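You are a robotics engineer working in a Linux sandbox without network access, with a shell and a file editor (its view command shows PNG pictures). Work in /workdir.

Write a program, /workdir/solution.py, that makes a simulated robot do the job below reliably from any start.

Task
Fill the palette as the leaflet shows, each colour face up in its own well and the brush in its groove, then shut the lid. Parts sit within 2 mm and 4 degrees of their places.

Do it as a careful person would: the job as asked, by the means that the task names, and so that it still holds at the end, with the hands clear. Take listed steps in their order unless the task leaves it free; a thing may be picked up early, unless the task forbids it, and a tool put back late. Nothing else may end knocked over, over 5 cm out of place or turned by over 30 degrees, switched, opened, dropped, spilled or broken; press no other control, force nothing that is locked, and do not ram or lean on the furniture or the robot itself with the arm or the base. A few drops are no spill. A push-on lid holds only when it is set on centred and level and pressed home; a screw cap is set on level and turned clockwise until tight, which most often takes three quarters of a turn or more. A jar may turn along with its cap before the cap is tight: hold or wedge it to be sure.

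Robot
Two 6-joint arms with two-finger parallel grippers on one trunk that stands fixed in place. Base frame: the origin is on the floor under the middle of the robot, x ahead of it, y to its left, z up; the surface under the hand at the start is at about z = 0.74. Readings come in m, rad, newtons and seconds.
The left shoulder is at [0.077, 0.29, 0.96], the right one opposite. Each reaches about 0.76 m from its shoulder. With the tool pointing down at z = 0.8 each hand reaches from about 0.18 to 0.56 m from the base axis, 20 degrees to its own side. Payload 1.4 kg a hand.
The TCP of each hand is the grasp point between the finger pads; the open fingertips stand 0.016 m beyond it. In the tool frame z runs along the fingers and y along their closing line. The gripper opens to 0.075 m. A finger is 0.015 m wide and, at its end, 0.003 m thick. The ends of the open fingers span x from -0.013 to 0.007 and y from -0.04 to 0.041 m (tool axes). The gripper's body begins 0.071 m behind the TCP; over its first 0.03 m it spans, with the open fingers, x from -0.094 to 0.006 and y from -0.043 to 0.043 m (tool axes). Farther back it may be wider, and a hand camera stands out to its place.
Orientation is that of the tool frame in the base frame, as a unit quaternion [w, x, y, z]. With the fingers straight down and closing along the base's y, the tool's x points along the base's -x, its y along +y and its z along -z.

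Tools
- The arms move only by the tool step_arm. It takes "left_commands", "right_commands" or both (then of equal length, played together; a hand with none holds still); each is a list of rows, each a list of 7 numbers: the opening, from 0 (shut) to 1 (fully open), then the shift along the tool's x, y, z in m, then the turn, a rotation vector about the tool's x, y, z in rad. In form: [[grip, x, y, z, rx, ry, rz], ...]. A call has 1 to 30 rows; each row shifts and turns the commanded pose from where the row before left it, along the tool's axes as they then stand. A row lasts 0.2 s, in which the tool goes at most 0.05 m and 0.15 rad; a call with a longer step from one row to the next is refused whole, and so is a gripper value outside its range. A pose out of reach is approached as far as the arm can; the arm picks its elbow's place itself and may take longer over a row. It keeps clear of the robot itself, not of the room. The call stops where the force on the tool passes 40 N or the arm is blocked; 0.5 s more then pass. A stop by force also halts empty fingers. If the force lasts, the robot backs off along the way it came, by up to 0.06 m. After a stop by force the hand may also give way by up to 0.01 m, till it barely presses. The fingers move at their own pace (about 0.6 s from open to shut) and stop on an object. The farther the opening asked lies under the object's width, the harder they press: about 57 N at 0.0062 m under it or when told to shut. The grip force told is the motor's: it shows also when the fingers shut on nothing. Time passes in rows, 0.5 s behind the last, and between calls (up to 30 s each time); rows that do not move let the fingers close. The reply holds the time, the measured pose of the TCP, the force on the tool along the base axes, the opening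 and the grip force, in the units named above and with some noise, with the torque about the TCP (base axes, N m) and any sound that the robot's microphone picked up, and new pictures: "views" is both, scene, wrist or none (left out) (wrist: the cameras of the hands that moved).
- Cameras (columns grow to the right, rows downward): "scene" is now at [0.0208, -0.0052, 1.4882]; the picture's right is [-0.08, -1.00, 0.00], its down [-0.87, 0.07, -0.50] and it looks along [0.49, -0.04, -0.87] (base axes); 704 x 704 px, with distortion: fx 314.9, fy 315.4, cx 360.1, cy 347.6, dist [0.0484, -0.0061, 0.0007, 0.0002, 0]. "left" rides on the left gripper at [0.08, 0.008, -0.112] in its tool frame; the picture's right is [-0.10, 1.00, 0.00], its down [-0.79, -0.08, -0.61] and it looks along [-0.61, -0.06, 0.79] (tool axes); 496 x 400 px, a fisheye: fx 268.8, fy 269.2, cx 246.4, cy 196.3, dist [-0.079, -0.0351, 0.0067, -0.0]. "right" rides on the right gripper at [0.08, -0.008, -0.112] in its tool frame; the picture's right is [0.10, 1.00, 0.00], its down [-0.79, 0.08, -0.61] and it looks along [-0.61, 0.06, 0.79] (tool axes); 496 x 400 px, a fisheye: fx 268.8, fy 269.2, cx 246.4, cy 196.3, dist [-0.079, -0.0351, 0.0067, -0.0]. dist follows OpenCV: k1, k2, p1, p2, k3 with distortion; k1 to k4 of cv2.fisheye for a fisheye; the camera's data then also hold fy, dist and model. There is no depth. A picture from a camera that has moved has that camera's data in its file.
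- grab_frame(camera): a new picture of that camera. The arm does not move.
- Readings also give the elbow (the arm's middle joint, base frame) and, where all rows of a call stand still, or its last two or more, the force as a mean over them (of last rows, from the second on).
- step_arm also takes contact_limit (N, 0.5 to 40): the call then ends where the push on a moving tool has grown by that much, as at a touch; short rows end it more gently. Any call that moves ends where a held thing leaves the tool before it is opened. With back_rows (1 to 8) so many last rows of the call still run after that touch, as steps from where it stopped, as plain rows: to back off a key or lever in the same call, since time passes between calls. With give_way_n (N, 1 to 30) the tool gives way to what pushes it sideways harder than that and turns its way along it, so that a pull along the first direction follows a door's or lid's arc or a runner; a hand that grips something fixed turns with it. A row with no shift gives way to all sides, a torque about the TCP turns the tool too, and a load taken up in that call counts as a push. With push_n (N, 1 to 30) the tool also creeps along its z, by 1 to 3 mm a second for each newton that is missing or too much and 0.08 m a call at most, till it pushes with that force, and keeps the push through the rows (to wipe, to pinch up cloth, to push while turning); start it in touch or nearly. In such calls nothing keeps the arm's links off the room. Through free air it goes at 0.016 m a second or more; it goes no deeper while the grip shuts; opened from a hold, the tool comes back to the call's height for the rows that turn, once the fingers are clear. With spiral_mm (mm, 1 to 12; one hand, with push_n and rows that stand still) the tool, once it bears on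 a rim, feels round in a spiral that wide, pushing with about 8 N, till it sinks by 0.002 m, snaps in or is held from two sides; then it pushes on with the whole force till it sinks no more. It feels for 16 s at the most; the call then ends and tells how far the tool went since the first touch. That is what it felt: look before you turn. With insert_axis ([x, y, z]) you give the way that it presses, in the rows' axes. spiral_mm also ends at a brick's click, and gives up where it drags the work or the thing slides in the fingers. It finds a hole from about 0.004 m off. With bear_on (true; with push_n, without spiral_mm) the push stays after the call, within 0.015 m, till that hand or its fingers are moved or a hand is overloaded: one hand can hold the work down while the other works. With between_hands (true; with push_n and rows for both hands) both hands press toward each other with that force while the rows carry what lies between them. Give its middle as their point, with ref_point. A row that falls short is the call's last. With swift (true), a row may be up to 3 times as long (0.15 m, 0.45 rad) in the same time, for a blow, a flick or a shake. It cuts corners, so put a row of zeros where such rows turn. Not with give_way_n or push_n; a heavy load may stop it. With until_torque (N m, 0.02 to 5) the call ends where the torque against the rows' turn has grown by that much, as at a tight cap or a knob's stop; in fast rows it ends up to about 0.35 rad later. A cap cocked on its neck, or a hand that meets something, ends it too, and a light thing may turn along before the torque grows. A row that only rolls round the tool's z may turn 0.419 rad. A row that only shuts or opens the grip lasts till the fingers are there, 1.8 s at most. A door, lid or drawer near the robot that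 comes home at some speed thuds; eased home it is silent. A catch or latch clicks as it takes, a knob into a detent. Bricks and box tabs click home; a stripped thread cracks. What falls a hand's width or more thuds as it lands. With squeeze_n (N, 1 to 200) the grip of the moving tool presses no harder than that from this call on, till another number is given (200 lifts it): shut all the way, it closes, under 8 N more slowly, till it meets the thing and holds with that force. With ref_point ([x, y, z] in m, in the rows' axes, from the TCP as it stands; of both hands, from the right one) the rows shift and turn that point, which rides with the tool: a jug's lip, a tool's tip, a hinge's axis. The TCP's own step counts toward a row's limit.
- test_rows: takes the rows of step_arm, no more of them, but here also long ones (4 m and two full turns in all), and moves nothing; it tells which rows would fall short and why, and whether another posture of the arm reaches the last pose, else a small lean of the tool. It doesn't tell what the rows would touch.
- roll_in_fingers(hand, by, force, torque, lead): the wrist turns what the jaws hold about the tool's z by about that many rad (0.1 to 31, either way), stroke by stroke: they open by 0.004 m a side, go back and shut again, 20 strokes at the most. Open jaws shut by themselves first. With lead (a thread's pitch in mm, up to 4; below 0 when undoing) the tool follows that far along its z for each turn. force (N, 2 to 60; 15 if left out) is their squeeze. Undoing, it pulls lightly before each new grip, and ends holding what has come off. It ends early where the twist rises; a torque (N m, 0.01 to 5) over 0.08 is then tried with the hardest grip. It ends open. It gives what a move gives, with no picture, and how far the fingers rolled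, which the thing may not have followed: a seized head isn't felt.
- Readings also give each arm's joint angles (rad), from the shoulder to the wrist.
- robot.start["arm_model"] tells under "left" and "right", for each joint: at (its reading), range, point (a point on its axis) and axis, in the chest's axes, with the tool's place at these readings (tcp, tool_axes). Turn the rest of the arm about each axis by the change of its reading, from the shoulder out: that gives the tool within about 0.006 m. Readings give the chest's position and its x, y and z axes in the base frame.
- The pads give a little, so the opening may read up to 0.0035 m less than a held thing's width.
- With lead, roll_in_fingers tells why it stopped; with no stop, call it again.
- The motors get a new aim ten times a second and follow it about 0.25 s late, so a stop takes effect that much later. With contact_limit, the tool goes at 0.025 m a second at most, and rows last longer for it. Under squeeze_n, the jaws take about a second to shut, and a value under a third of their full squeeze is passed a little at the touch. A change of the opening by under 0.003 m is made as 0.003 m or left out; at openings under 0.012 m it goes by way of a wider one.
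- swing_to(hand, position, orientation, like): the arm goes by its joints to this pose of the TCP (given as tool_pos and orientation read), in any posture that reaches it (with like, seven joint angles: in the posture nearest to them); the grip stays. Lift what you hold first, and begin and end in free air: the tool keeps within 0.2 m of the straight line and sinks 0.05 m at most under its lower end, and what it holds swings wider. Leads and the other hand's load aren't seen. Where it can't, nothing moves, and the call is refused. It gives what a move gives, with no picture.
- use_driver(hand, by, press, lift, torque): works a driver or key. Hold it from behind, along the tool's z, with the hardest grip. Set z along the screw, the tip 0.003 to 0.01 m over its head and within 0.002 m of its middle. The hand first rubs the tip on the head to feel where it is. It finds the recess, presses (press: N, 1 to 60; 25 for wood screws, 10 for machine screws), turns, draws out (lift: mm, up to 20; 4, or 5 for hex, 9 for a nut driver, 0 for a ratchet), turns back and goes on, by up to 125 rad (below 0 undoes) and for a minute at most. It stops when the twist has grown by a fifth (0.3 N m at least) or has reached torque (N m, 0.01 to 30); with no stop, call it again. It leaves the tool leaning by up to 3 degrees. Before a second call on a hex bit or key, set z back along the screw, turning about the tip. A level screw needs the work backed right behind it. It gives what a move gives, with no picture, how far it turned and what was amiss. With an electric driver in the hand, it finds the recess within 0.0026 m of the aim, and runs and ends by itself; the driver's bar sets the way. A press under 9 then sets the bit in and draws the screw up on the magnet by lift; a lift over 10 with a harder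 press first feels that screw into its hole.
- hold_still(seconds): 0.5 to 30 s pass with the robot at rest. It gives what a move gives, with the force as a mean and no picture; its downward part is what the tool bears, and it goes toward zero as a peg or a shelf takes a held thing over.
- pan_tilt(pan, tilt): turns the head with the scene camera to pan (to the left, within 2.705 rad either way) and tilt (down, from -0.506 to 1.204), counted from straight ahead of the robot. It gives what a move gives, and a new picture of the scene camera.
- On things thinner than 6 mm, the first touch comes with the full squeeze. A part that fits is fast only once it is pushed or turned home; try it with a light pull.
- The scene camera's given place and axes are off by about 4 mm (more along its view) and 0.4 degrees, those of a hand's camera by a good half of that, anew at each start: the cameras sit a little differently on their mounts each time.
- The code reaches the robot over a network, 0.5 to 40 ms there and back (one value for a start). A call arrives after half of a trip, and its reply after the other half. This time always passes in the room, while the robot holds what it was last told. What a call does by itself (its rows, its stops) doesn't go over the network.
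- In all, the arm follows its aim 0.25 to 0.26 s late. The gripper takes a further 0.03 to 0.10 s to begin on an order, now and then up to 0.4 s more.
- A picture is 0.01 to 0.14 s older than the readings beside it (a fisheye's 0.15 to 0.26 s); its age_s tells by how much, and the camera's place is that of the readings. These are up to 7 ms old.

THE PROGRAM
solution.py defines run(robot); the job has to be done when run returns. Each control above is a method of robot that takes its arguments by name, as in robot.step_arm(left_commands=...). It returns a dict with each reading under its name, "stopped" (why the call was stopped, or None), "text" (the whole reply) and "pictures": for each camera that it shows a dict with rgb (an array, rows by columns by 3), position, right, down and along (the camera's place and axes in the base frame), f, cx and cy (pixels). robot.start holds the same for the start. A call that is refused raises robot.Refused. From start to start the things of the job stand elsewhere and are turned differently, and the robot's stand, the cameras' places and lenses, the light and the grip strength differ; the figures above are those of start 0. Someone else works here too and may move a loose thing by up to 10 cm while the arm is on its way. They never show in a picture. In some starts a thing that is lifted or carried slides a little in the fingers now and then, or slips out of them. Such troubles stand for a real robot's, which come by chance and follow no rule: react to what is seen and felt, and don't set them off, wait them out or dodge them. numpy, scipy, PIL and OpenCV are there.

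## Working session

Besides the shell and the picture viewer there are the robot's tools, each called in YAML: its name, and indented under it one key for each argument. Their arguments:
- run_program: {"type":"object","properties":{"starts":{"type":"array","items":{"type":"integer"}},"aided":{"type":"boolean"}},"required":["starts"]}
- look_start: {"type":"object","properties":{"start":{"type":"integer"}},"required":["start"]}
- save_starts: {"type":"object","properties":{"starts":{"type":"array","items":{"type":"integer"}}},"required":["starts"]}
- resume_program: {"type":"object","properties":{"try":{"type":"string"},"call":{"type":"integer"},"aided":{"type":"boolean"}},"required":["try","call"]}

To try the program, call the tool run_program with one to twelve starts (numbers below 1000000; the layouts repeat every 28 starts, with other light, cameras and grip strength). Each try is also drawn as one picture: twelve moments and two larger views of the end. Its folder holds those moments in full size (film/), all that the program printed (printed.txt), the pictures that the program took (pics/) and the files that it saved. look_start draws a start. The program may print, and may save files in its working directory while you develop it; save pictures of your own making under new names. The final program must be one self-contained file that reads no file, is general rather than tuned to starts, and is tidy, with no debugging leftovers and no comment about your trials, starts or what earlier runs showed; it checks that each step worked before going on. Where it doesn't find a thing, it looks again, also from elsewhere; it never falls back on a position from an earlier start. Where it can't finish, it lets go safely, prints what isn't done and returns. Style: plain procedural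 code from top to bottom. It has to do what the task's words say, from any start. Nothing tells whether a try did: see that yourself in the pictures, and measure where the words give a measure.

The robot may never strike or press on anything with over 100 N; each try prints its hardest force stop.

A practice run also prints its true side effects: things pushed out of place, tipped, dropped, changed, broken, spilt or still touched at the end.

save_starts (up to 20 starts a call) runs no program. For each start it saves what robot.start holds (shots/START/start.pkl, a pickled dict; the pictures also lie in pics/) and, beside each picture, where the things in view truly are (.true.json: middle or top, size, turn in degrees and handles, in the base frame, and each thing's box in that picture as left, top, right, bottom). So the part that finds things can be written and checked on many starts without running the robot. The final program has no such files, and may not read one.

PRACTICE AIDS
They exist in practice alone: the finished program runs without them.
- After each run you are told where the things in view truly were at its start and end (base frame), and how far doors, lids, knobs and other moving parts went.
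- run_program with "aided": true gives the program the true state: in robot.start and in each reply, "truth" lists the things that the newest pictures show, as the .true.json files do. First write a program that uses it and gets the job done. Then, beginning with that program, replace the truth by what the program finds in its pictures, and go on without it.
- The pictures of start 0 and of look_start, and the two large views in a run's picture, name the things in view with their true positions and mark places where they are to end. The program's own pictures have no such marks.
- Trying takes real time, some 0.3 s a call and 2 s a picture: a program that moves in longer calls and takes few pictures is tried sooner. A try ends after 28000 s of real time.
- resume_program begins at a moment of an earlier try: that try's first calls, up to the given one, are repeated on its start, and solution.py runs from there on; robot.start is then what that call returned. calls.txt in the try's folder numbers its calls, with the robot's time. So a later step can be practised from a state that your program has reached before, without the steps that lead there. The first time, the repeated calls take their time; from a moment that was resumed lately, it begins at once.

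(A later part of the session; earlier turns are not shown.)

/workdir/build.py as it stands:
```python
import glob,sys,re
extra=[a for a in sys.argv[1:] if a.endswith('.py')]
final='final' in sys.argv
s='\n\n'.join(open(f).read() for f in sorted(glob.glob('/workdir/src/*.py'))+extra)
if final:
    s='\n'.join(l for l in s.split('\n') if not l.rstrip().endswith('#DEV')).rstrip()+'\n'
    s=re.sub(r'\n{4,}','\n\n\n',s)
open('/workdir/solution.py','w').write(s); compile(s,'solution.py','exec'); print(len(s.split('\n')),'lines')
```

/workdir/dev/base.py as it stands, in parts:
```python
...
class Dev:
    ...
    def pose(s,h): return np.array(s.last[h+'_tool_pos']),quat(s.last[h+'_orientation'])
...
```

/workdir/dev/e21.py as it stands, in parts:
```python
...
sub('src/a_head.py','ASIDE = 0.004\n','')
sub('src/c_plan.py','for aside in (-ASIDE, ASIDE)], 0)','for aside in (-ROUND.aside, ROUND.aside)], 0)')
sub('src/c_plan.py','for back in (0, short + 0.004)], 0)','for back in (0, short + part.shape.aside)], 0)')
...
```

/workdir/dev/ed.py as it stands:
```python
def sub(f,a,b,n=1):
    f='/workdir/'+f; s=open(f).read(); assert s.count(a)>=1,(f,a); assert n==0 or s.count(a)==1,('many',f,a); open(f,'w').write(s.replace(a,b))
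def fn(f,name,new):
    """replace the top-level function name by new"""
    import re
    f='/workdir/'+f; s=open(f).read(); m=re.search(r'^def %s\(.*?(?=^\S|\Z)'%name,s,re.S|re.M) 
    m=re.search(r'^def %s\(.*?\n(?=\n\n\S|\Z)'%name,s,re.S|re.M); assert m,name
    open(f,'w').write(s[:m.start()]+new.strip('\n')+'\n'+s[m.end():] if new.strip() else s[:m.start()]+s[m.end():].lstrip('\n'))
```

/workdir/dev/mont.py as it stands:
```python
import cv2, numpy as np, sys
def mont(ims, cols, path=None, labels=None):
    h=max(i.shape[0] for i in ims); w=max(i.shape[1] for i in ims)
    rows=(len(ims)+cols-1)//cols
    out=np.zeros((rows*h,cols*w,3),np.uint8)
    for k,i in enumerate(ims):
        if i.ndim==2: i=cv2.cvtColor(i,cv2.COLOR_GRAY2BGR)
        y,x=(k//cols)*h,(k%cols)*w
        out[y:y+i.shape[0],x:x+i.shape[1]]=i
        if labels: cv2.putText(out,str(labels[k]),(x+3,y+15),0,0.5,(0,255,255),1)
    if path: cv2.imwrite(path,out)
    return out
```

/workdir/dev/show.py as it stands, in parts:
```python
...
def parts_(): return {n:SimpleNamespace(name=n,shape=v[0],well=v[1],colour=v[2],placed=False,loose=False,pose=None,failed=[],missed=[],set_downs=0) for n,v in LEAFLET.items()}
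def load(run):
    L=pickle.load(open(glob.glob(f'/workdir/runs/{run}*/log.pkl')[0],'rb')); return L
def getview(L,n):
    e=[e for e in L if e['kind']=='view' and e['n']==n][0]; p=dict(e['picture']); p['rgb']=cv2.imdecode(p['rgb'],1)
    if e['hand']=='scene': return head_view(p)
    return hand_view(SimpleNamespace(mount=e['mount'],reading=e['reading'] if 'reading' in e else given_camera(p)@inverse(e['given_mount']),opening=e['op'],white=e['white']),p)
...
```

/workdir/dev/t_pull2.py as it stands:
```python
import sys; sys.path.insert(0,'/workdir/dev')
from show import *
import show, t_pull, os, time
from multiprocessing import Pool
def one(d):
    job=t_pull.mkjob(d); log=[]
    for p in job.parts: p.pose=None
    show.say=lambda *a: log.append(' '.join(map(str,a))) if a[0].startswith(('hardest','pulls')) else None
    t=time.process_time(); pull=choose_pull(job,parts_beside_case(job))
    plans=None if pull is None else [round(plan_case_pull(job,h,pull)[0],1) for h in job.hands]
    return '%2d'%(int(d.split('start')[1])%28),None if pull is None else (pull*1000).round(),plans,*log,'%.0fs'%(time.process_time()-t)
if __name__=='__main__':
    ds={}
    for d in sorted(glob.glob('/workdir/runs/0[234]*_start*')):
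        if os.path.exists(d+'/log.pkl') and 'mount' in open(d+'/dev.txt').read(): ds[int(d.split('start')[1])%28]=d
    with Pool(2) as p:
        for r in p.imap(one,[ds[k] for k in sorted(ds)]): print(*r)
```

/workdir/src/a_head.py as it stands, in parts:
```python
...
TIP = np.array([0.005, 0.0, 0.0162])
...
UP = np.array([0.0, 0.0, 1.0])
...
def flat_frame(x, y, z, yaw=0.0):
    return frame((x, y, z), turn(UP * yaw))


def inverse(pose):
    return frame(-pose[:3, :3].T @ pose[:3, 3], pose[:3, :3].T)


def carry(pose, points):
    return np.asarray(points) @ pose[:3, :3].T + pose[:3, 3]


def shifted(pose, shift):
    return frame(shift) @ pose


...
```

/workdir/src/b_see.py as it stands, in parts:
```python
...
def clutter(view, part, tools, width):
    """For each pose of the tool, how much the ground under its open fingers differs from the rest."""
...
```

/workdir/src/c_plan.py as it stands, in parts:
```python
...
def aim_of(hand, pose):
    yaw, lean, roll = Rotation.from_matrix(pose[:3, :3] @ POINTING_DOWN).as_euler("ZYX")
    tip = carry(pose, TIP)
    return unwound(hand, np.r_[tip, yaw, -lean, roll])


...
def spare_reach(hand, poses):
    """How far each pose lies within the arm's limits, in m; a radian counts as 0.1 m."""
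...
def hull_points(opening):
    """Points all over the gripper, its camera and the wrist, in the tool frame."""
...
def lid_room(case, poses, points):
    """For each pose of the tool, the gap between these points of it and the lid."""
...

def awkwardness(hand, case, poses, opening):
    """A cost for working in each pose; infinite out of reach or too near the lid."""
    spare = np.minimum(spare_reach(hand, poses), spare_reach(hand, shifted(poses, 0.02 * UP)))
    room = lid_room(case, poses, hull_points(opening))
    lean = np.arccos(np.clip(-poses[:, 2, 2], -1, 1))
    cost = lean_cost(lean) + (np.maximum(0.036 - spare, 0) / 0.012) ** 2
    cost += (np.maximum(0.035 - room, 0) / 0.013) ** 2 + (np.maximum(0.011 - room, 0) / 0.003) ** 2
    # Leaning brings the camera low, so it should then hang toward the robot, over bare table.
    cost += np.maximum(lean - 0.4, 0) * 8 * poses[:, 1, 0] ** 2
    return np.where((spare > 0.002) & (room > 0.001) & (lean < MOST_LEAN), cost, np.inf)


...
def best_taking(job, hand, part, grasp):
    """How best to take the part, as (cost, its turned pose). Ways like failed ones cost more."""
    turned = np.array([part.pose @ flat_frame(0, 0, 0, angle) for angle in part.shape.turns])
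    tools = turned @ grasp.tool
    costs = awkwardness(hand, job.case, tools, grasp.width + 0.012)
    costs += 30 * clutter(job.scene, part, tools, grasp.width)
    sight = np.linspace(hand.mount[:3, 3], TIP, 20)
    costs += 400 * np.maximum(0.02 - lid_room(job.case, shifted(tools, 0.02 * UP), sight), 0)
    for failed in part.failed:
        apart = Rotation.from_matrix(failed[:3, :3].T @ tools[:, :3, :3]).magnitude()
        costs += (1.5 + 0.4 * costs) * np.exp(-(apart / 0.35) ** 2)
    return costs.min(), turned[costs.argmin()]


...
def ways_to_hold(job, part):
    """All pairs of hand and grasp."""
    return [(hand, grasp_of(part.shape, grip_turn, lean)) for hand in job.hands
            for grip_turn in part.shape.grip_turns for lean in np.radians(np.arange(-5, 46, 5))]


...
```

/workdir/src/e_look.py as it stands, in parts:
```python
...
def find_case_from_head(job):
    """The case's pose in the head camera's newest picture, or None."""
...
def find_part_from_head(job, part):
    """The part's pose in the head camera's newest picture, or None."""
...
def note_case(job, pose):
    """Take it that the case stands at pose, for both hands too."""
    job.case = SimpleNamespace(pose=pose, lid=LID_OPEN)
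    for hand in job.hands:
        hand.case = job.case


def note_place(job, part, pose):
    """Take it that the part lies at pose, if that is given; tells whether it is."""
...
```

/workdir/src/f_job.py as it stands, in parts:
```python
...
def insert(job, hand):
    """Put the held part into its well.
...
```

```bash
cd /workdir; cat > dev/t_room.py <<'E'
import sys; sys.path.insert(0,'/workdir/dev')
from show import *
import show; show.say=lambda *a:None
run,n,name=sys.argv[1],int(sys.argv[2]),sys.argv[3]
L=load(run); hands=[]
for nm,side in (('left',1),('right',-1)):
    v=[x for x in L if x['kind']=='view' and x['hand']==nm][0]
    hands.append(SimpleNamespace(name=nm,side=side,shoulder=np.array([0.06,0.3*side,0.96]),mount=v['given_mount']))
job=SimpleNamespace(hands=hands,parts=list(parts_().values()),scene=getview(L,n),case=None,case_score=0,pulled=False,in_reach=None)
note_case(job,find_case_from_head(job)); p=[p for p in job.parts if p.name==name][0]; note_place(job,p,find_part_from_head(job,p))
print(job.case.pose[:3,3],p.pose[:3,3],'in case',carry(inverse(job.case.pose),p.pose[:3,3]))
rows=[]
for h,g in ways_to_hold(job,p):
    tools=np.array([p.pose@flat_frame(0,0,0,a) for a in p.shape.turns])@g.tool
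    c=awkwardness(h,job.case,tools,g.width+.012); cl=30*clutter(job.scene,p,tools,g.width); r=lid_room(job.case,tools,hull_points(g.width+.012))
    sight=400*np.maximum(0.02-lid_room(job.case,shifted(tools,0.02*UP),np.linspace(h.mount[:3,3],TIP,20)),0)
    for i in range(len(tools)): rows.append((c[i]+cl[i]+sight[i],h.name,np.degrees(g.lean),np.degrees(aim_of(h,tools[i])[3]),r[i]*1000,cl[i],sight[i],spare_reach(h,tools[i:i+1])[0]*1000))
rows.sort(); seen=set()
for r in rows[:400]:
    k=(r[1],round(r[2]/10),round(r[3]/30))
    if k not in seen and len(seen)<14: seen.add(k); print('%.1f %s lean %.0f yaw %.0f room %.0f clutter %.1f sight %.1f spare %.0f'%r)
# truth
e=[e for e in L if e['kind']=='call' and e.get('truth')]
E
python dev/t_room.py 043_start142 16 purple; python dev/t_room.py 043_start170 16 purple; python - <<'E'
import pickle
L=pickle.load(open('/workdir/runs/043_start142/log.pkl','rb'))
n=0
for e in L:
    if e['kind']=='view': n=e['n']
    if e['kind']=='call' and e.get('truth') and 16<=n<=18:
        t=e['truth']; t=t['things'] if isinstance(t,dict) else t
        o=[(x['name'],x['centre'],x.get('tilt'),x.get('angle',x.get('turned_to'))) for x in t if 'palette' in x['name']]
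        print(n,o); last=t
print([x for x in last if 'lid' in x['name']])
E
```

```text
[ 0.45151458 -0.01540601  0.751     ] [0.48   0.14   0.7515] in case [0.02150884 0.15652417 0.0005    ]
7.1 left lean 40 yaw -90 room 24 clutter 0.8 sight 0.0 spare 73
8.8 left lean 40 yaw -110 room 14 clutter 0.4 sight 0.0 spare 28
10.0 left lean 40 yaw -70 room 12 clutter 1.4 sight 0.0 spare 117
14.7 left lean 20 yaw -90 room 3 clutter 0.6 sight 0.0 spare 84
15.2 left lean -5 yaw 10 room 5 clutter 3.8 sight 0.0 spare 23
15.3 left lean 45 yaw -40 room 10 clutter 3.0 sight 0.0 spare 151
15.8 left lean -5 yaw 30 room 3 clutter 2.4 sight 0.0 spare 38
18.3 left lean 30 yaw -90 room 2 clutter 0.7 sight 0.0 spare 78
20.4 left lean 10 yaw 0 room 2 clutter 3.8 sight 0.0 spare 81
21.2 left lean 20 yaw 0 room 1 clutter 3.8 sight 0.0 spare 114
24.4 left lean 5 yaw 80 room 2 clutter 0.2 sight 8.0 spare 37
inf left lean -5 yaw -200 room 0 clutter 3.5 sight 0.0 spare -107
inf left lean -5 yaw -190 room 3 clutter 3.8 sight 0.0 spare -86
inf left lean -5 yaw -160 room 0 clutter 3.7 sight 0.0 spare -27
[ 0.45112867 -0.00327903  0.751     ] [0.484  0.142  0.7515] in case [0.02656081 0.14656413 0.0005    ]
9.7 left lean 40 yaw -90 room 15 clutter 1.8 sight 0.0 spare 72
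14.3 left lean 40 yaw -110 room 8 clutter 2.7 sight 0.0 spare 27
14.7 left lean 45 yaw -70 room 13 clutter 2.9 sight 0.0 spare 117
18.4 left lean 0 yaw 90 room 6 clutter 0.9 sight 8.0 spare 24
21.4 left lean 25 yaw -90 room 1 clutter 2.5 sight 0.0 spare 80
26.5 left lean -5 yaw 50 room 1 clutter 3.0 sight 6.2 spare 54
inf left lean -5 yaw -200 room 0 clutter 2.2 sight 1.2 spare -107
inf left lean -5 yaw -190 room 0 clutter 1.8 sight 0.0 spare -87
inf left lean -5 yaw -160 room 0 clutter 1.9 sight 0.0 spare -28
inf left lean -5 yaw -130 room 0 clutter 2.9 sight 0.0 spare 29
inf left lean -5 yaw -100 room 0 clutter 2.4 sight 0.0 spare 61
inf left lean -5 yaw -70 room 0 clutter 3.0 sight 0.0 spare 34
inf left lean -5 yaw -40 room 0 clutter 2.8 sight 0.0 spare 15
inf left lean -5 yaw -10 room 0 clutter 1.7 sight 0.0 spare 13
16 [('palette case', [0.448, -0.019, 0.745], 0, None), ('palette lid', [0.453, 0.074, 0.81], None, None)]
17 [('palette case', [0.448, -0.019, 0.745], 0, None), ('palette lid', [0.453, 0.074, 0.81], None, None)]
17 [('palette case', [0.448, -0.019, 0.745], 0, None), ('palette lid', [0.453, 0.074, 0.81], None, None)]
17 [('palette case', [0.448, -0.019, 0.745], 0, None), ('palette lid', [0.453, 0.074, 0.81], None, None)]
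17 [('palette case', [0.448, -0.019, 0.745], 0, None), ('palette lid', [0.453, 0.074, 0.81], None, None)]
17 [('palette case', [0.448, -0.019, 0.745], 0, None), ('palette lid', [0.453, 0.074, 0.81], None, None)]
17 [('palette case', [0.448, -0.019, 0.745], 0, None), ('palette lid', [0.453, 0.074, 0.81], None, None)]
17 [('palette case', [0.448, -0.019, 0.745], 0, None), ('palette lid', [0.453, 0.074, 0.81], None, None)]
17 [('palette case', [0.448, -0.019, 0.745], 0, None), ('palette lid', [0.453, 0.074, 0.81], None, None)]
17 [('palette case', [0.448, -0.019, 0.745], 0, None), ('palette lid', [0.453, 0.074, 0.81], None, None)]
17 [('palette case', [0.448, -0.019, 0.745], 0, None), ('palette lid', [0.453, 0.074, 0.81], None, None)]
17 [('palette case', [0.448, -0.019, 0.746], 0, None), ('palette lid', [0.453, 0.074, 0.81], None, None)]
18 [('palette case', [0.449, -0.019, 0.745], 0, None), ('palette lid', [0.453, 0.074, 0.81], None, None)]
18 [('palette case', [0.449, -0.019, 0.746], 0, None), ('palette lid', [0.453, 0.074, 0.81], None, None)]
18 [('palette case', [0.449, -0.019, 0.745], 0, None), ('palette lid', [0.453, 0.071, 0.811], None, None)]
18 [('palette case', [0.449, -0.019, 0.745], 0, None), ('palette lid', [0.452, 0.069, 0.812], None, None)]
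18 [('palette case', [0.449, -0.019, 0.746], 0, None), ('palette lid', [0.452, 0.069, 0.812], None, None)]
18 [('palette case', [0.449, -0.019, 0.746], 0, None), ('palette lid', [0.452, 0.07, 0.811], None, None)]
18 [('palette case', [0.449, -0.019, 0.745], 0, None), ('palette lid', [0.452, 0.067, 0.813], None, None)]
18 [('palette case', [0.449, -0.019, 0.745], 0, None), ('palette lid', [0.452, 0.067, 0.813], None, None)]
18 [('palette case', [0.449, -0.019, 0.745], 0, None)]
[]
```

```bash
cd /workdir; python - <<'E'
import sys; sys.path.insert(0,'dev')
from ed import *
sub('src/c_plan.py','''def awkwardness(hand, case, poses, opening):
    """A cost for working in each pose; infinite out of reach or too near the lid."""''','''def awkwardness(hand, case, poses, opening, lid_doubt=0.0):
    """A cost for working in each pose; infinite out of reach or too near the lid."""''')
sub('src/c_plan.py','''    cost += (np.maximum(0.035 - room, 0) / 0.013) ** 2 + (np.maximum(0.011 - room, 0) / 0.003) ** 2''','''    cost += (np.maximum(0.035 + lid_doubt - room, 0) / 0.013) ** 2 + (np.maximum(0.011 + lid_doubt - room, 0) / 0.003) ** 2''')
sub('src/c_plan.py','''    costs = awkwardness(hand, job.case, tools, grasp.width + 0.012)
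    costs += 30 * clutter''','''    costs = awkwardness(hand, job.case, tools, grasp.width + 0.012, lid_doubt=0.0 if part.loose else 0.007)
    costs += 30 * clutter''')
E
OMP_NUM_THREADS=1 python dev/t_pull2.py | sed 's/np.float64//g' | sed "s/\['.*'\]//"; grep -E "^#(20[6-9]|21[0-9]) " runs/043_start41/dev.txt | grep -v restated | cut -c1-140; python dev/show.py 043_start41 "[210,211,215,216]" 3 "(70,60)"
```

```text
 0 None None hardest 8.2  11s
 1 None None hardest 9.1  11s
 2 [-26. -31.  -0.] [(1.8), (1.0)] hardest 29.0  pulls [27.2 82.4 14.  86.4 12.2] 16s
 3 None None hardest 8.6  11s
 4 [-40.  -0.  -0.] [(6.8), (1.3)] hardest 20.3  pulls [11.5 13.8 14.3 17.4 18.9] 16s
 5 None None hardest 4.3  10s
 6 None None hardest 5.9  11s
 7 None None hardest 10.4  11s
 8 [-40.  -0.  -0.] [(1.5), (1.2)] hardest 11.4  pulls [ 5.8  8.5  6.4 11.7  7.9] 18s
 9 None None hardest 11.0  pulls [10.   9.8 20.1 12.4 32.4] 19s
10 [-40.  -0.  -0.] [(1.1), (1.2)] hardest 12.3 [] pulls [ 9.2 10.5 11.3 11.7 13.9] 16s
11 [-40.  -0.  -0.] [(1.3), (6.9)] hardest 23.9  pulls [11.7 16.5 12.2 21.1 13.9] 17s
12 [-26. -31.  -0.] [(2.8), (1.5)] hardest 14.3  pulls [19.3 36.5 12.6 55.3  8.6] 16s
13 [-40.  -0.  -0.] [(6.1), (3.1)] hardest 24.3  pulls [13.6 17.4 14.3 22.1 16.2] 16s
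14 None None hardest 5.4  12s
15 None None hardest 10.9  12s
16 None None hardest 6.9  11s
17 [-26.  31.  -0.] [(3.0), (1.3)] hardest 13.3  pulls [14.1 10.9 27.8 10.5 36.4] 17s
18 None None hardest 6.4  11s
19 None None hardest 6.4  10s
20 None None hardest 5.6  10s
21 [-40.  -0.  -0.] [(1.4), (2.5)] hardest 17.6  pulls [11.5 12.7 12.2 14.4 13.8] 18s
22 [-40.  -0.  -0.] [(1.8), (1.2)] hardest 14.5  pulls [ 6.8  9.2  7.4 13.9  9.4] 17s
23 None None hardest 7.7  11s
24 None None hardest 9.2  11s
25 None None hardest 10.2  11s
26 None None hardest 11.0  10s
27 None None hardest 5.1  10s
#206 seated? green 1.00 [-3.92 -1.51 2.21 | -8.8 10.4 0.0] pinned [-7.79 -2.41] TRUTH [-2. -2.  2.] tilt 13
#207 head at well green 0.91
#207 == green right turn 0.0 lean 40  [9.7 5.1 4.6]
#208 seated? green 1.00 [-3.81 -1.31 2.53 | -9.3 10.8 -0.0] pinned [-8.13 -1.83] TRUTH [-2. -2.  2.] tilt 13
#208 spot green 0.88
#208 skew [4.41 -1.88 -1.70 | 8.5 -9.4 0.0] aim [ 0.64 -0.06  0.79 -0.    0.7   0.  ]
#210 round [-0.2 -0.1  0.8] [6, 2]
#211 FIT green 0 [0.27 0.21 0.27]
#211 BAD GRIP 0.0309
#212 head at well green 0.91
#212 == green right turn 0.0 lean 40  [13.1  8.6  4.6]
#213 seated? green 1.00 [-2.91 -1.46 2.06 | -10.4 7.2 -0.0] pinned [-6.17 -1.82] TRUTH [-1. -3.  2.] tilt 12
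#213 spot green 0.92
#213 skew [4.45 -1.29 -1.95 | 9.9 -6.0 0.0] aim [ 0.64 -0.06  0.79  0.    0.7   0.  ]
#215 round [-0.1  0.2  1. ] [4, 3]
#216 FIT green 0 [0.26 0.23 0.26]
#216 BAD GRIP 0.0308
#217 head at well green 0.89
#217 == green right turn 0.0 lean 40  [18.8 14.   4.6]
#218 seated? green 1.00 [-3.85 -0.90 -2.04 | -0.8 -0.7 -0.0] pinned [-0.69 -0.49] TRUTH [ 0. -2. -1.] tilt 0
#219 head yellow 0.92 [ 0.544 -0.432]
#219 == yellow right turn 0.0 lean 10  [1.2 0.8 0.1]
```

View /workdir/view/a.png

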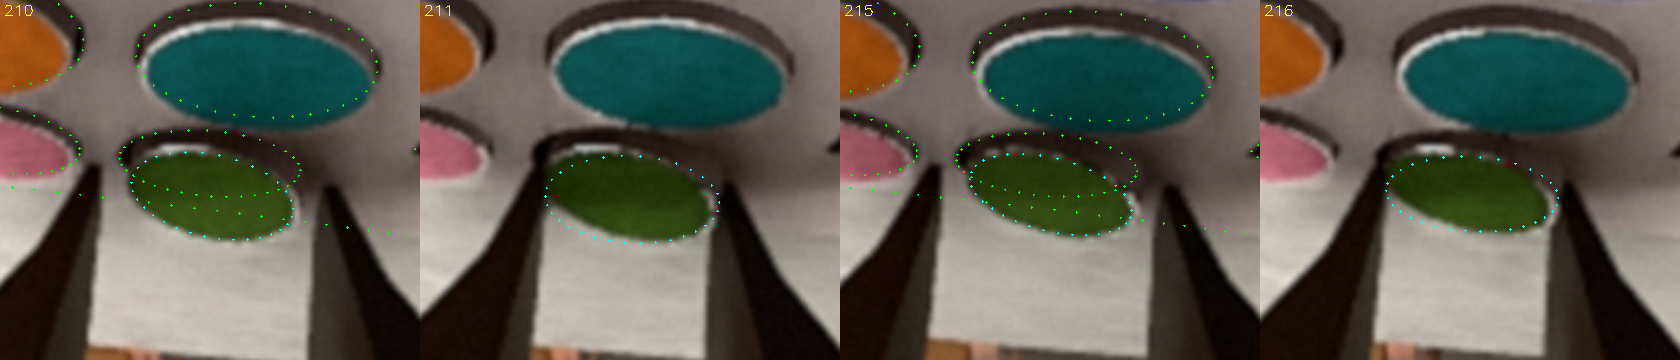

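```bash
cd /workdir; python build.py; cp -r src old/src_044
```

```text
1980 lines
```

run_program:
  starts: [45,129,127,142,170,68,37]
  aided: true

```text
start 45: the program ran to its end; ended at 1264 s after 1029 calls; force stops 0; side effects: none; picture: runs/044_start45/film.png
truly, at the start (base frame, m): palette case middle [0.5, -0.115, 0.745], turned 173.0 degrees; round colour pan middle [0.456, 0.238, 0.748], turned -85.0 degrees; round colour pan middle [0.533, -0.331, 0.748], turned -89.0 degrees; round colour pan middle [0.53, 0.176, 0.748], turned -85.0 degrees; round colour pan middle [0.468, 0.103, 0.748], turned -85.0 degrees; round colour pan middle [0.462, 0.17, 0.748], turned -85.0 degrees; round colour pan middle [0.524, 0.244, 0.748], turned -85.0 degrees; round colour pan middle [0.532, -0.264, 0.748], turned -89.0 degrees; round colour pan middle [0.535, 0.108, 0.748], turned -85.0 degrees; oblong powder pan middle [0.467, -0.435, 0.748], turned -89.0 degrees; oblong powder pan middle [0.535, -0.419, 0.748], turned -89.0 degrees; double-ended brush middle [0.463, -0.307, 0.756], turned -89.0 degrees; palette lid middle [0.489, -0.205, 0.81], turned to 108.7 degrees (shut 0.0, open 108.0); pan and brush tray middle [0.5, -0.349, 0.748], turned -89.0 degrees; face cloth middle [0.546, 0.416, 0.758], its own corners [[0.644, 0.504, 0.756], [0.455, 0.505, 0.747], [0.446, 0.353, 0.747], [0.644, 0.326, 0.751]], 39% lying open; face cloth tray middle [0.545, 0.415, 0.76], turned -90.0 degrees
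truly, at the end (base frame, m): palette case middle [0.478, -0.082, 0.745], turned 172.0 degrees; round colour pan middle [0.563, -0.129, 0.75], turned -63.0 degrees; round colour pan middle [0.524, -0.124, 0.75], turned -63.0 degrees; round colour pan middle [0.484, -0.118, 0.75], turned -26.0 degrees; round colour pan middle [0.444, -0.113, 0.75], turned -178.0 degrees; round colour pan middle [0.569, -0.089, 0.75], turned 131.0 degrees; round colour pan middle [0.529, -0.084, 0.75], turned -10.0 degrees; round colour pan middle [0.489, -0.078, 0.75], turned -64.0 degrees; round colour pan middle [0.449, -0.073, 0.75], turned -45.0 degrees; oblong powder pan middle [0.392, -0.105, 0.75], turned -8.0 degrees; oblong powder pan middle [0.396, -0.066, 0.75], turned 172.0 degrees; double-ended brush middle [0.485, -0.041, 0.751], turned 172.0 degrees; pan and brush tray middle [0.5, -0.349, 0.748], turned -89.0 degrees; face cloth middle [0.546, 0.416, 0.758], its own corners [[0.644, 0.504, 0.756], [0.455, 0.505, 0.747], [0.446, 0.353, 0.747], [0.644, 0.326, 0.751]], 39% lying open; face cloth tray middle [0.545, 0.415, 0.76], turned -90.0 degrees; pressed pan tray middle [0.496, 0.173, 0.745], turned -85.0 degrees
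truly, parts that move: palette lid turns from 0 (shut) to 108 (open) degrees: 108.7 at the start, -0 to 110 on the way, -0 at the end

start 129: the program ran to its end; ended at 1346 s after 859 calls; force stops 0; side effects: none; picture: runs/044_start129/film.png
truly, at the start (base frame, m): palette case middle [0.5, -0.115, 0.745], turned 173.0 degrees; round colour pan middle [0.456, 0.238, 0.748], turned -85.0 degrees; round colour pan middle [0.533, -0.331, 0.748], turned -89.0 degrees; round colour pan middle [0.53, 0.176, 0.748], turned -85.0 degrees; round colour pan middle [0.468, 0.103, 0.748], turned -85.0 degrees; round colour pan middle [0.462, 0.17, 0.748], turned -85.0 degrees; round colour pan middle [0.524, 0.244, 0.748], turned -85.0 degrees; round colour pan middle [0.532, -0.264, 0.748], turned -89.0 degrees; round colour pan middle [0.535, 0.108, 0.748], turned -85.0 degrees; oblong powder pan middle [0.467, -0.435, 0.748], turned -89.0 degrees; oblong powder pan middle [0.535, -0.419, 0.748], turned -89.0 degrees; double-ended brush middle [0.463, -0.307, 0.756], turned -89.0 degrees; palette lid middle [0.489, -0.205, 0.81], turned to 108.7 degrees (shut 0.0, open 108.0); pan and brush tray middle [0.5, -0.349, 0.748], turned -89.0 degrees; face cloth middle [0.546, 0.416, 0.758], its own corners [[0.644, 0.504, 0.756], [0.455, 0.505, 0.747], [0.446, 0.353, 0.747], [0.644, 0.326, 0.751]], 39% lying open; face cloth tray middle [0.545, 0.415, 0.76], turned -90.0 degrees
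truly, at the end (base frame, m): palette case middle [0.5, -0.115, 0.745], turned 173.0 degrees; round colour pan middle [0.585, -0.162, 0.75], turned -76.0 degrees; round colour pan middle [0.546, -0.155, 0.75], turned -81.0 degrees; round colour pan middle [0.506, -0.152, 0.75], turned 116.0 degrees; round colour pan middle [0.466, -0.146, 0.75], turned -41.0 degrees; round colour pan middle [0.462, 0.17, 0.748], turned -85.0 degrees; round colour pan middle [0.289, 0.014, 0.744], turned -147.0 degrees; round colour pan middle [0.511, -0.112, 0.75], turned -164.0 degrees; round colour pan middle [0.472, -0.107, 0.75], turned 44.0 degrees; oblong powder pan middle [0.467, -0.435, 0.748], turned -89.0 degrees; oblong powder pan middle [0.536, -0.418, 0.748], turned -89.0 degrees; double-ended brush middle [0.463, -0.307, 0.756], turned -89.0 degrees; pan and brush tray middle [0.5, -0.349, 0.748], turned -89.0 degrees; face cloth middle [0.546, 0.416, 0.758], its own corners [[0.644, 0.504, 0.756], [0.455, 0.505, 0.747], [0.446, 0.353, 0.747], [0.644, 0.326, 0.751]], 39% lying open; face cloth tray middle [0.545, 0.415, 0.76], turned -90.0 degrees; palette lid middle [0.489, -0.201, 0.812], turned to 104.9 degrees (shut 0.0, open 108.0)
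truly, parts that move: palette lid turns from 0 (shut) to 108 (open) degrees: 108.7 at the start, 104.9 to 109.6 on the way, 104.9 at the end
Not done: teal, green, yellow, cream, brush, shutting the lid

start 127: the program ran to its end; ended at 1166 s after 941 calls; force stops 0; side effects: none; picture: runs/044_start127/film.png
truly, at the start (base frame, m): palette case middle [0.446, -0.165, 0.745], turned -170.0 degrees; round colour pan middle [0.429, 0.212, 0.748], turned -99.0 degrees; round colour pan middle [0.51, -0.39, 0.748], turned -92.0 degrees; round colour pan middle [0.487, 0.135, 0.748], turned -99.0 degrees; round colour pan middle [0.409, 0.078, 0.748], turned -99.0 degrees; round colour pan middle [0.419, 0.145, 0.748], turned -99.0 degrees; round colour pan middle [0.497, 0.202, 0.748], turned -99.0 degrees; round colour pan middle [0.495, -0.319, 0.748], turned 18.0 degrees; round colour pan middle [0.477, 0.068, 0.748], turned -99.0 degrees; oblong powder pan middle [0.438, -0.491, 0.748], turned -92.0 degrees; oblong powder pan middle [0.507, -0.478, 0.748], turned -92.0 degrees; double-ended brush middle [0.44, -0.363, 0.756], turned -92.0 degrees; palette lid middle [0.462, -0.255, 0.81], turned to 108.7 degrees (shut 0.0, open 108.0); face cloth middle [0.496, 0.366, 0.758], its own corners [[0.594, 0.454, 0.756], [0.405, 0.455, 0.747], [0.396, 0.303, 0.747], [0.594, 0.276, 0.751]], 39% lying open; face cloth tray middle [0.495, 0.365, 0.76], turned -90.0 degrees; pan and brush tray middle [0.475, -0.407, 0.748], turned -92.0 degrees
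truly, at the end (base frame, m): palette case middle [0.446, -0.165, 0.745], turned -170.0 degrees; round colour pan middle [0.542, -0.184, 0.75], turned -27.0 degrees; round colour pan middle [0.502, -0.191, 0.75], turned 90.0 degrees; round colour pan middle [0.463, -0.198, 0.75], turned 11.0 degrees; round colour pan middle [0.423, -0.206, 0.75], turned 65.0 degrees; round colour pan middle [0.535, -0.144, 0.75], turned -82.0 degrees; round colour pan middle [0.495, -0.152, 0.75], turned -85.0 degrees; round colour pan middle [0.456, -0.159, 0.75], turned -22.0 degrees; round colour pan middle [0.416, -0.166, 0.75], turned -105.0 degrees; oblong powder pan middle [0.371, -0.214, 0.75], turned 10.0 degrees; oblong powder pan middle [0.364, -0.176, 0.75], turned 10.0 degrees; double-ended brush middle [0.44, -0.125, 0.751], turned -169.0 degrees; pan and brush tray middle [0.475, -0.407, 0.748], turned -91.0 degrees; face cloth middle [0.496, 0.366, 0.758], its own corners [[0.594, 0.454, 0.756], [0.405, 0.455, 0.747], [0.396, 0.303, 0.747], [0.594, 0.276, 0.751]], 39% lying open; face cloth tray middle [0.495, 0.365, 0.76], turned -90.0 degrees; palette lid middle [0.446, -0.163, 0.759], turned to -0.0 degrees (shut 0.0, open 108.0)
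truly, parts that move: palette lid turns from 0 (shut) to 108 (open) degrees: 108.7 at the start, -0 to 109.1 on the way, -0 at the end

start 142: the program ran to its end; ended at 1138 s after 934 calls; force stops 0; side effects: none; picture: runs/044_start142/film.png
truly, at the start (base frame, m): palette case middle [0.478, 0.01, 0.745], turned -3.0 degrees; round colour pan middle [0.459, 0.268, 0.748], turned -83.0 degrees; round colour pan middle [0.546, -0.293, 0.748], turned -98.0 degrees; round colour pan middle [0.535, 0.21, 0.748], turned -83.0 degrees; round colour pan middle [0.476, 0.134, 0.748], turned -83.0 degrees; round colour pan middle [0.467, 0.201, 0.748], turned -83.0 degrees; round colour pan middle [0.526, 0.277, 0.748], turned -83.0 degrees; round colour pan middle [0.569, -0.229, 0.748], turned 58.0 degrees; round colour pan middle [0.543, 0.142, 0.748], turned -83.0 degrees; oblong powder pan middle [0.464, -0.386, 0.748], turned -98.0 degrees; oblong powder pan middle [0.534, -0.38, 0.748], turned -98.0 degrees; double-ended brush middle [0.48, -0.259, 0.756], turned -98.0 degrees; palette lid middle [0.482, 0.102, 0.81], turned to 108.7 degrees (shut 0.0, open 108.0); pressed pan tray middle [0.501, 0.205, 0.745], turned -83.0 degrees; pan and brush tray middle [0.51, -0.306, 0.748], turned -98.0 degrees
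truly, at the end (base frame, m): palette case middle [0.451, -0.018, 0.745], turned -2.0 degrees; round colour pan middle [0.361, 0.02, 0.75], turned -131.0 degrees; round colour pan middle [0.401, 0.02, 0.75], turned -13.0 degrees; round colour pan middle [0.441, 0.018, 0.75], turned -14.0 degrees; round colour pan middle [0.482, 0.016, 0.75], turned 98.0 degrees; round colour pan middle [0.359, -0.019, 0.75], turned -104.0 degrees; round colour pan middle [0.399, -0.021, 0.75], turned -115.0 degrees; round colour pan middle [0.439, -0.023, 0.75], turned 42.0 degrees; round colour pan middle [0.479, -0.024, 0.75], turned -3.0 degrees; oblong powder pan middle [0.534, 0.013, 0.75], turned -2.0 degrees; oblong powder pan middle [0.533, -0.026, 0.75], turned -2.0 degrees; double-ended brush middle [0.45, -0.06, 0.751], turned -1.0 degrees; face cloth middle [0.546, 0.466, 0.758], its own corners [[0.644, 0.554, 0.756], [0.455, 0.555, 0.747], [0.446, 0.403, 0.747], [0.644, 0.376, 0.751]], 39% lying open; face cloth tray middle [0.545, 0.465, 0.76], turned -90.0 degrees; pan and brush tray middle [0.51, -0.306, 0.748], turned -98.0 degrees; pressed pan tray middle [0.501, 0.205, 0.745], turned -83.0 degrees
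truly, parts that move: palette lid turns from 0 (shut) to 108 (open) degrees: 108.7 at the start, -0 to 110 on the way, -0 at the end

start 170: the program ran to its end; ended at 1159 s after 952 calls; force stops 0; side effects: none; picture: runs/044_start170/film.png
truly, at the start (base frame, m): palette case middle [0.478, 0.01, 0.745], turned -3.0 degrees; round colour pan middle [0.459, 0.268, 0.748], turned -83.0 degrees; round colour pan middle [0.546, -0.293, 0.748], turned -98.0 degrees; round colour pan middle [0.535, 0.21, 0.748], turned -83.0 degrees; round colour pan middle [0.476, 0.134, 0.748], turned -83.0 degrees; round colour pan middle [0.467, 0.201, 0.748], turned -83.0 degrees; round colour pan middle [0.526, 0.277, 0.748], turned -83.0 degrees; round colour pan middle [0.569, -0.229, 0.748], turned 58.0 degrees; round colour pan middle [0.543, 0.142, 0.748], turned -83.0 degrees; oblong powder pan middle [0.464, -0.386, 0.748], turned -98.0 degrees; oblong powder pan middle [0.534, -0.38, 0.748], turned -98.0 degrees; double-ended brush middle [0.48, -0.259, 0.756], turned -98.0 degrees; palette lid middle [0.482, 0.102, 0.81], turned to 108.7 degrees (shut 0.0, open 108.0); pressed pan tray middle [0.501, 0.205, 0.745], turned -83.0 degrees; pan and brush tray middle [0.51, -0.306, 0.748], turned -98.0 degrees; face cloth middle [0.546, 0.466, 0.758], its own corners [[0.644, 0.554, 0.756], [0.455, 0.555, 0.747], [0.446, 0.403, 0.747], [0.644, 0.376, 0.751]], 39% lying open
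truly, at the end (base frame, m): palette case middle [0.451, -0.019, 0.745], turned -3.0 degrees; round colour pan middle [0.362, 0.02, 0.75], turned -138.0 degrees; round colour pan middle [0.401, 0.019, 0.75], turned -16.0 degrees; round colour pan middle [0.443, 0.016, 0.75], turned -83.0 degrees; round colour pan middle [0.482, 0.015, 0.75], turned 98.0 degrees; round colour pan middle [0.36, -0.02, 0.75], turned -90.0 degrees; round colour pan middle [0.4, -0.021, 0.75], turned -137.0 degrees; round colour pan middle [0.44, -0.024, 0.75], turned 41.0 degrees; round colour pan middle [0.48, -0.026, 0.75], turned 17.0 degrees; oblong powder pan middle [0.536, 0.011, 0.75], turned -3.0 degrees; oblong powder pan middle [0.534, -0.027, 0.75], turned -3.0 degrees; double-ended brush middle [0.451, -0.062, 0.751], turned 177.0 degrees; face cloth middle [0.546, 0.466, 0.758], its own corners [[0.644, 0.554, 0.756], [0.455, 0.555, 0.747], [0.446, 0.403, 0.747], [0.644, 0.376, 0.751]], 39% lying open; face cloth tray middle [0.545, 0.465, 0.76], turned -90.0 degrees; pan and brush tray middle [0.51, -0.306, 0.748], turned -98.0 degrees; pressed pan tray middle [0.501, 0.205, 0.745], turned -83.0 degrees
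truly, parts that move: palette lid turns from 0 (shut) to 108 (open) degrees: 108.7 at the start, -0 to 110 on the way, -0 at the end

start 68: the program ran to its end; ended at 1109 s after 905 calls; force stops 0; side effects: none; picture: runs/044_start68/film.png
truly, at the start (base frame, m): palette case middle [0.511, -0.012, 0.745], turned -23.0 degrees; round colour pan middle [0.431, 0.279, 0.748], turned -92.0 degrees; round colour pan middle [0.504, -0.287, 0.748], turned -90.0 degrees; round colour pan middle [0.497, 0.209, 0.748], turned -92.0 degrees; round colour pan middle [0.428, 0.143, 0.748], turned -92.0 degrees; round colour pan middle [0.429, 0.211, 0.748], turned -92.0 degrees; round colour pan middle [0.499, 0.277, 0.748], turned -92.0 degrees; round colour pan middle [0.488, -0.237, 0.748], turned 117.0 degrees; round colour pan middle [0.496, 0.142, 0.748], turned -92.0 degrees; oblong powder pan middle [0.435, -0.39, 0.748], turned -90.0 degrees; oblong powder pan middle [0.504, -0.375, 0.748], turned -90.0 degrees; double-ended brush middle [0.434, -0.262, 0.756], turned -90.0 degrees; pressed pan tray middle [0.463, 0.21, 0.745], turned -92.0 degrees; palette lid middle [0.547, 0.071, 0.81], turned to 108.7 degrees (shut 0.0, open 108.0); pan and brush tray middle [0.47, -0.305, 0.748], turned -90.0 degrees; face cloth middle [0.496, 0.466, 0.758], its own corners [[0.594, 0.554, 0.756], [0.405, 0.555, 0.747], [0.396, 0.403, 0.747], [0.594, 0.376, 0.751]], 39% lying open
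truly, at the end (base frame, m): palette case middle [0.484, -0.041, 0.745], turned -23.0 degrees; round colour pan middle [0.414, 0.026, 0.75], turned 154.0 degrees; round colour pan middle [0.45, 0.012, 0.75], turned -18.0 degrees; round colour pan middle [0.489, -0.005, 0.75], turned -169.0 degrees; round colour pan middle [0.524, -0.02, 0.75], turned 170.0 degrees; round colour pan middle [0.398, -0.01, 0.75], turned 174.0 degrees; round colour pan middle [0.435, -0.026, 0.75], turned -103.0 degrees; round colour pan middle [0.472, -0.042, 0.75], turned 123.0 degrees; round colour pan middle [0.508, -0.057, 0.75], turned -165.0 degrees; oblong powder pan middle [0.574, -0.042, 0.75], turned -23.0 degrees; oblong powder pan middle [0.558, -0.078, 0.75], turned -23.0 degrees; double-ended brush middle [0.469, -0.08, 0.751], turned 157.0 degrees; face cloth middle [0.496, 0.466, 0.758], its own corners [[0.594, 0.554, 0.756], [0.405, 0.555, 0.747], [0.396, 0.403, 0.747], [0.594, 0.376, 0.751]], 39% lying open; face cloth tray middle [0.495, 0.465, 0.76], turned -90.0 degrees; pan and brush tray middle [0.47, -0.305, 0.748], turned -90.0 degrees; pressed pan tray middle [0.463, 0.21, 0.745], turned -92.0 degrees
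truly, parts that move: palette lid turns from 0 (shut) to 108 (open) degrees: 108.7 at the start, -0 to 110 on the way, -0 at the end

start 37: the program ran to its end; ended at 1136 s after 976 calls; force stops 0; side effects: none; picture: runs/044_start37/film.png
truly, at the start (base frame, m): palette case middle [0.523, -0.091, 0.745], turned -143.0 degrees; round colour pan middle [0.419, 0.251, 0.748], turned -95.0 degrees; round colour pan middle [0.503, -0.349, 0.748], turned -89.0 degrees; round colour pan middle [0.48, 0.178, 0.748], turned -95.0 degrees; round colour pan middle [0.406, 0.116, 0.748], turned -95.0 degrees; round colour pan middle [0.413, 0.184, 0.748], turned -95.0 degrees; round colour pan middle [0.486, 0.245, 0.748], turned -95.0 degrees; round colour pan middle [0.502, -0.282, 0.748], turned -89.0 degrees; round colour pan middle [0.474, 0.11, 0.748], turned -95.0 degrees; oblong powder pan middle [0.436, -0.453, 0.748], turned -89.0 degrees; oblong powder pan middle [0.505, -0.437, 0.748], turned -89.0 degrees; double-ended brush middle [0.433, -0.325, 0.756], turned -89.0 degrees; palette lid middle [0.578, -0.164, 0.81], turned to 108.7 degrees (shut 0.0, open 108.0); pan and brush tray middle [0.469, -0.367, 0.748], turned -89.0 degrees; pressed pan tray middle [0.446, 0.181, 0.745], turned -95.0 degrees
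truly, at the end (base frame, m): palette case middle [0.523, -0.092, 0.745], turned -142.0 degrees; round colour pan middle [0.617, -0.065, 0.75], turned -66.0 degrees; round colour pan middle [0.584, -0.089, 0.75], turned -120.0 degrees; round colour pan middle [0.553, -0.113, 0.75], turned -167.0 degrees; round colour pan middle [0.521, -0.138, 0.75], turned -153.0 degrees; round colour pan middle [0.592, -0.033, 0.75], turned -139.0 degrees; round colour pan middle [0.56, -0.057, 0.75], turned -124.0 degrees; round colour pan middle [0.529, -0.081, 0.75], turned 117.0 degrees; round colour pan middle [0.497, -0.105, 0.75], turned -80.0 degrees; oblong powder pan middle [0.478, -0.17, 0.75], turned -143.0 degrees; oblong powder pan middle [0.454, -0.139, 0.75], turned -143.0 degrees; double-ended brush middle [0.498, -0.057, 0.751], turned 37.0 degrees; face cloth middle [0.496, 0.416, 0.758], its own corners [[0.594, 0.504, 0.756], [0.405, 0.505, 0.747], [0.396, 0.353, 0.747], [0.594, 0.326, 0.751]], 39% lying open; pan and brush tray middle [0.469, -0.367, 0.748], turned -89.0 degrees; face cloth tray middle [0.495, 0.415, 0.76], turned -90.0 degrees; pressed pan tray middle [0.446, 0.181, 0.745], turned -95.0 degrees
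truly, parts that move: palette lid turns from 0 (shut) to 108 (open) degrees: 108.7 at the start, -0 to 109.7 on the way, -0 at the end
```

```bash
cd /workdir; grep -E "hardest|pulls|PULL" runs/044_start129/dev.txt; awk '/== teal/{f=1} f' runs/044_start129/dev.txt | grep -v restated | cut -c1-150 | head -60
```

```text
#8 hardest 11.8 ['blue']
#8 pulls [13.3 10.8 22.3 10.2 31.1]
#150 hardest 5.4 ['brush']
#156 hardest 5.2 []
#168 hardest 5.2 ['teal']
#187 hardest 5.2 []
#201 hardest 7.9 ['teal']
#140 == teal left turn 0.0 lean 0 stop [14.8  0.   0.6]
#141 spot teal 0.97
#141 skew [5.18 10.40 -3.53 | -0.9 -2.3 -0.0] aim [ 0.53  0.23  0.79  1.05 -0.    0.  ]
#143 touch [-1.09 0.12 0.70 | -0.1 0.8 0.0] F 3.0 cmd [-0.9  2.9 -7.5]
#144 round [-0.3  0.8 -0.6] [5, 5]
#145 shut 0.0302 [0.92 0.00 1.21 | 0.0 -0.4 0.0] range -1.0
#145 spot cost 2.1 0.0 0.6 right
#145 set down at [ 0.29  0.    0.74 -0.   -0.01  0.  ]
#147 head teal 0.41 [0.294 0.001]
#147 == teal right turn 0.0 lean 20  [1.2 0.  0.6]
#148 spot teal 0.31
#149 head teal 0.30 [0.294 0.003]
#150 head teal 0.44 [0.226 0.28 ]
#150 head teal 0.54 [0.226 0.28 ]
#150 head green 0.91 [0.47  0.162]
#150 head yellow 0.95 [ 0.542 -0.436]
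#150 head cream 0.88 [ 0.47  -0.452]
#150 head brush 0.88 [ 0.468 -0.322]
#150 hardest 5.4 ['brush']
#150 == teal right turn 0.0 lean 35  [10.4  3.9  0.6]
#151 spot teal 0.38
#151 FIT teal 0 [0.25 0.25 0.25]
#152 head teal 0.43 [0.224 0.278]
#152 == teal left turn 0.0 lean 5 stop [12.6  4.2  0.6]
#153 spot teal 0.18
#154 head teal 0.34 [0.252 0.278]
#155 head teal 0.34 [0.252 0.28 ]
#156 head teal 0.35 [0.252 0.278]
#156 head teal 0.37 [0.258 0.278]
#156 head green 0.94 [0.466 0.16 ]
#156 head yellow 0.94 [ 0.538 -0.436]
#156 head cream 0.89 [ 0.468 -0.452]
#156 head brush 0.83 [ 0.464 -0.324]
#156 hardest 5.2 []
#157 spot case 0.03
#157 search left 0.24 [0.441 0.31 ]
#158 spot case 0.40
#158 search left 0.31 [0.575 0.303]
#159 search left 0.39 [0.58  0.288]
#160 search left 0.24 [0.583 0.189]
#161 search left 0.73 [0.295 0.009]
#162 spot case 0.39
#162 search right 0.00 None
#163 spot case 0.53
#163 search right 0.00 None
#164 search right 0.47 [ 0.561 -0.057]
#165 search right 0.45 [0.574 0.056]
#166 search right 0.34 [0.448 0.048]
#166 == teal right turn 0.0 lean 20  [1.6 0.1 0.6]
#167 spot teal 0.22
#168 head teal 0.45 [0.58  0.048]
#168 head teal 0.55 [0.58  0.048]
#168 head green 0.91 [0.47 0.16]
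#168 head yellow 0.94 [ 0.542 -0.436]
#168 head cream 0.89 [ 0.472 -0.452]
#168 head brush 0.83 [ 0.468 -0.324]
#168 hardest 5.2 ['teal']
#168 == teal left turn 0.0 lean 30 stop [12.5  4.3  0.6]
#169 spot teal 0.27
#170 head teal 0.42 [0.58  0.048]
```

```bash
cd /workdir; python dev/show.py 044_start129 "[146,148,161,167]" 1; cp view/a.png view/b.png; python dev/show.py 044_start129 "[140,147]" 1
```

```text
(no output)
```

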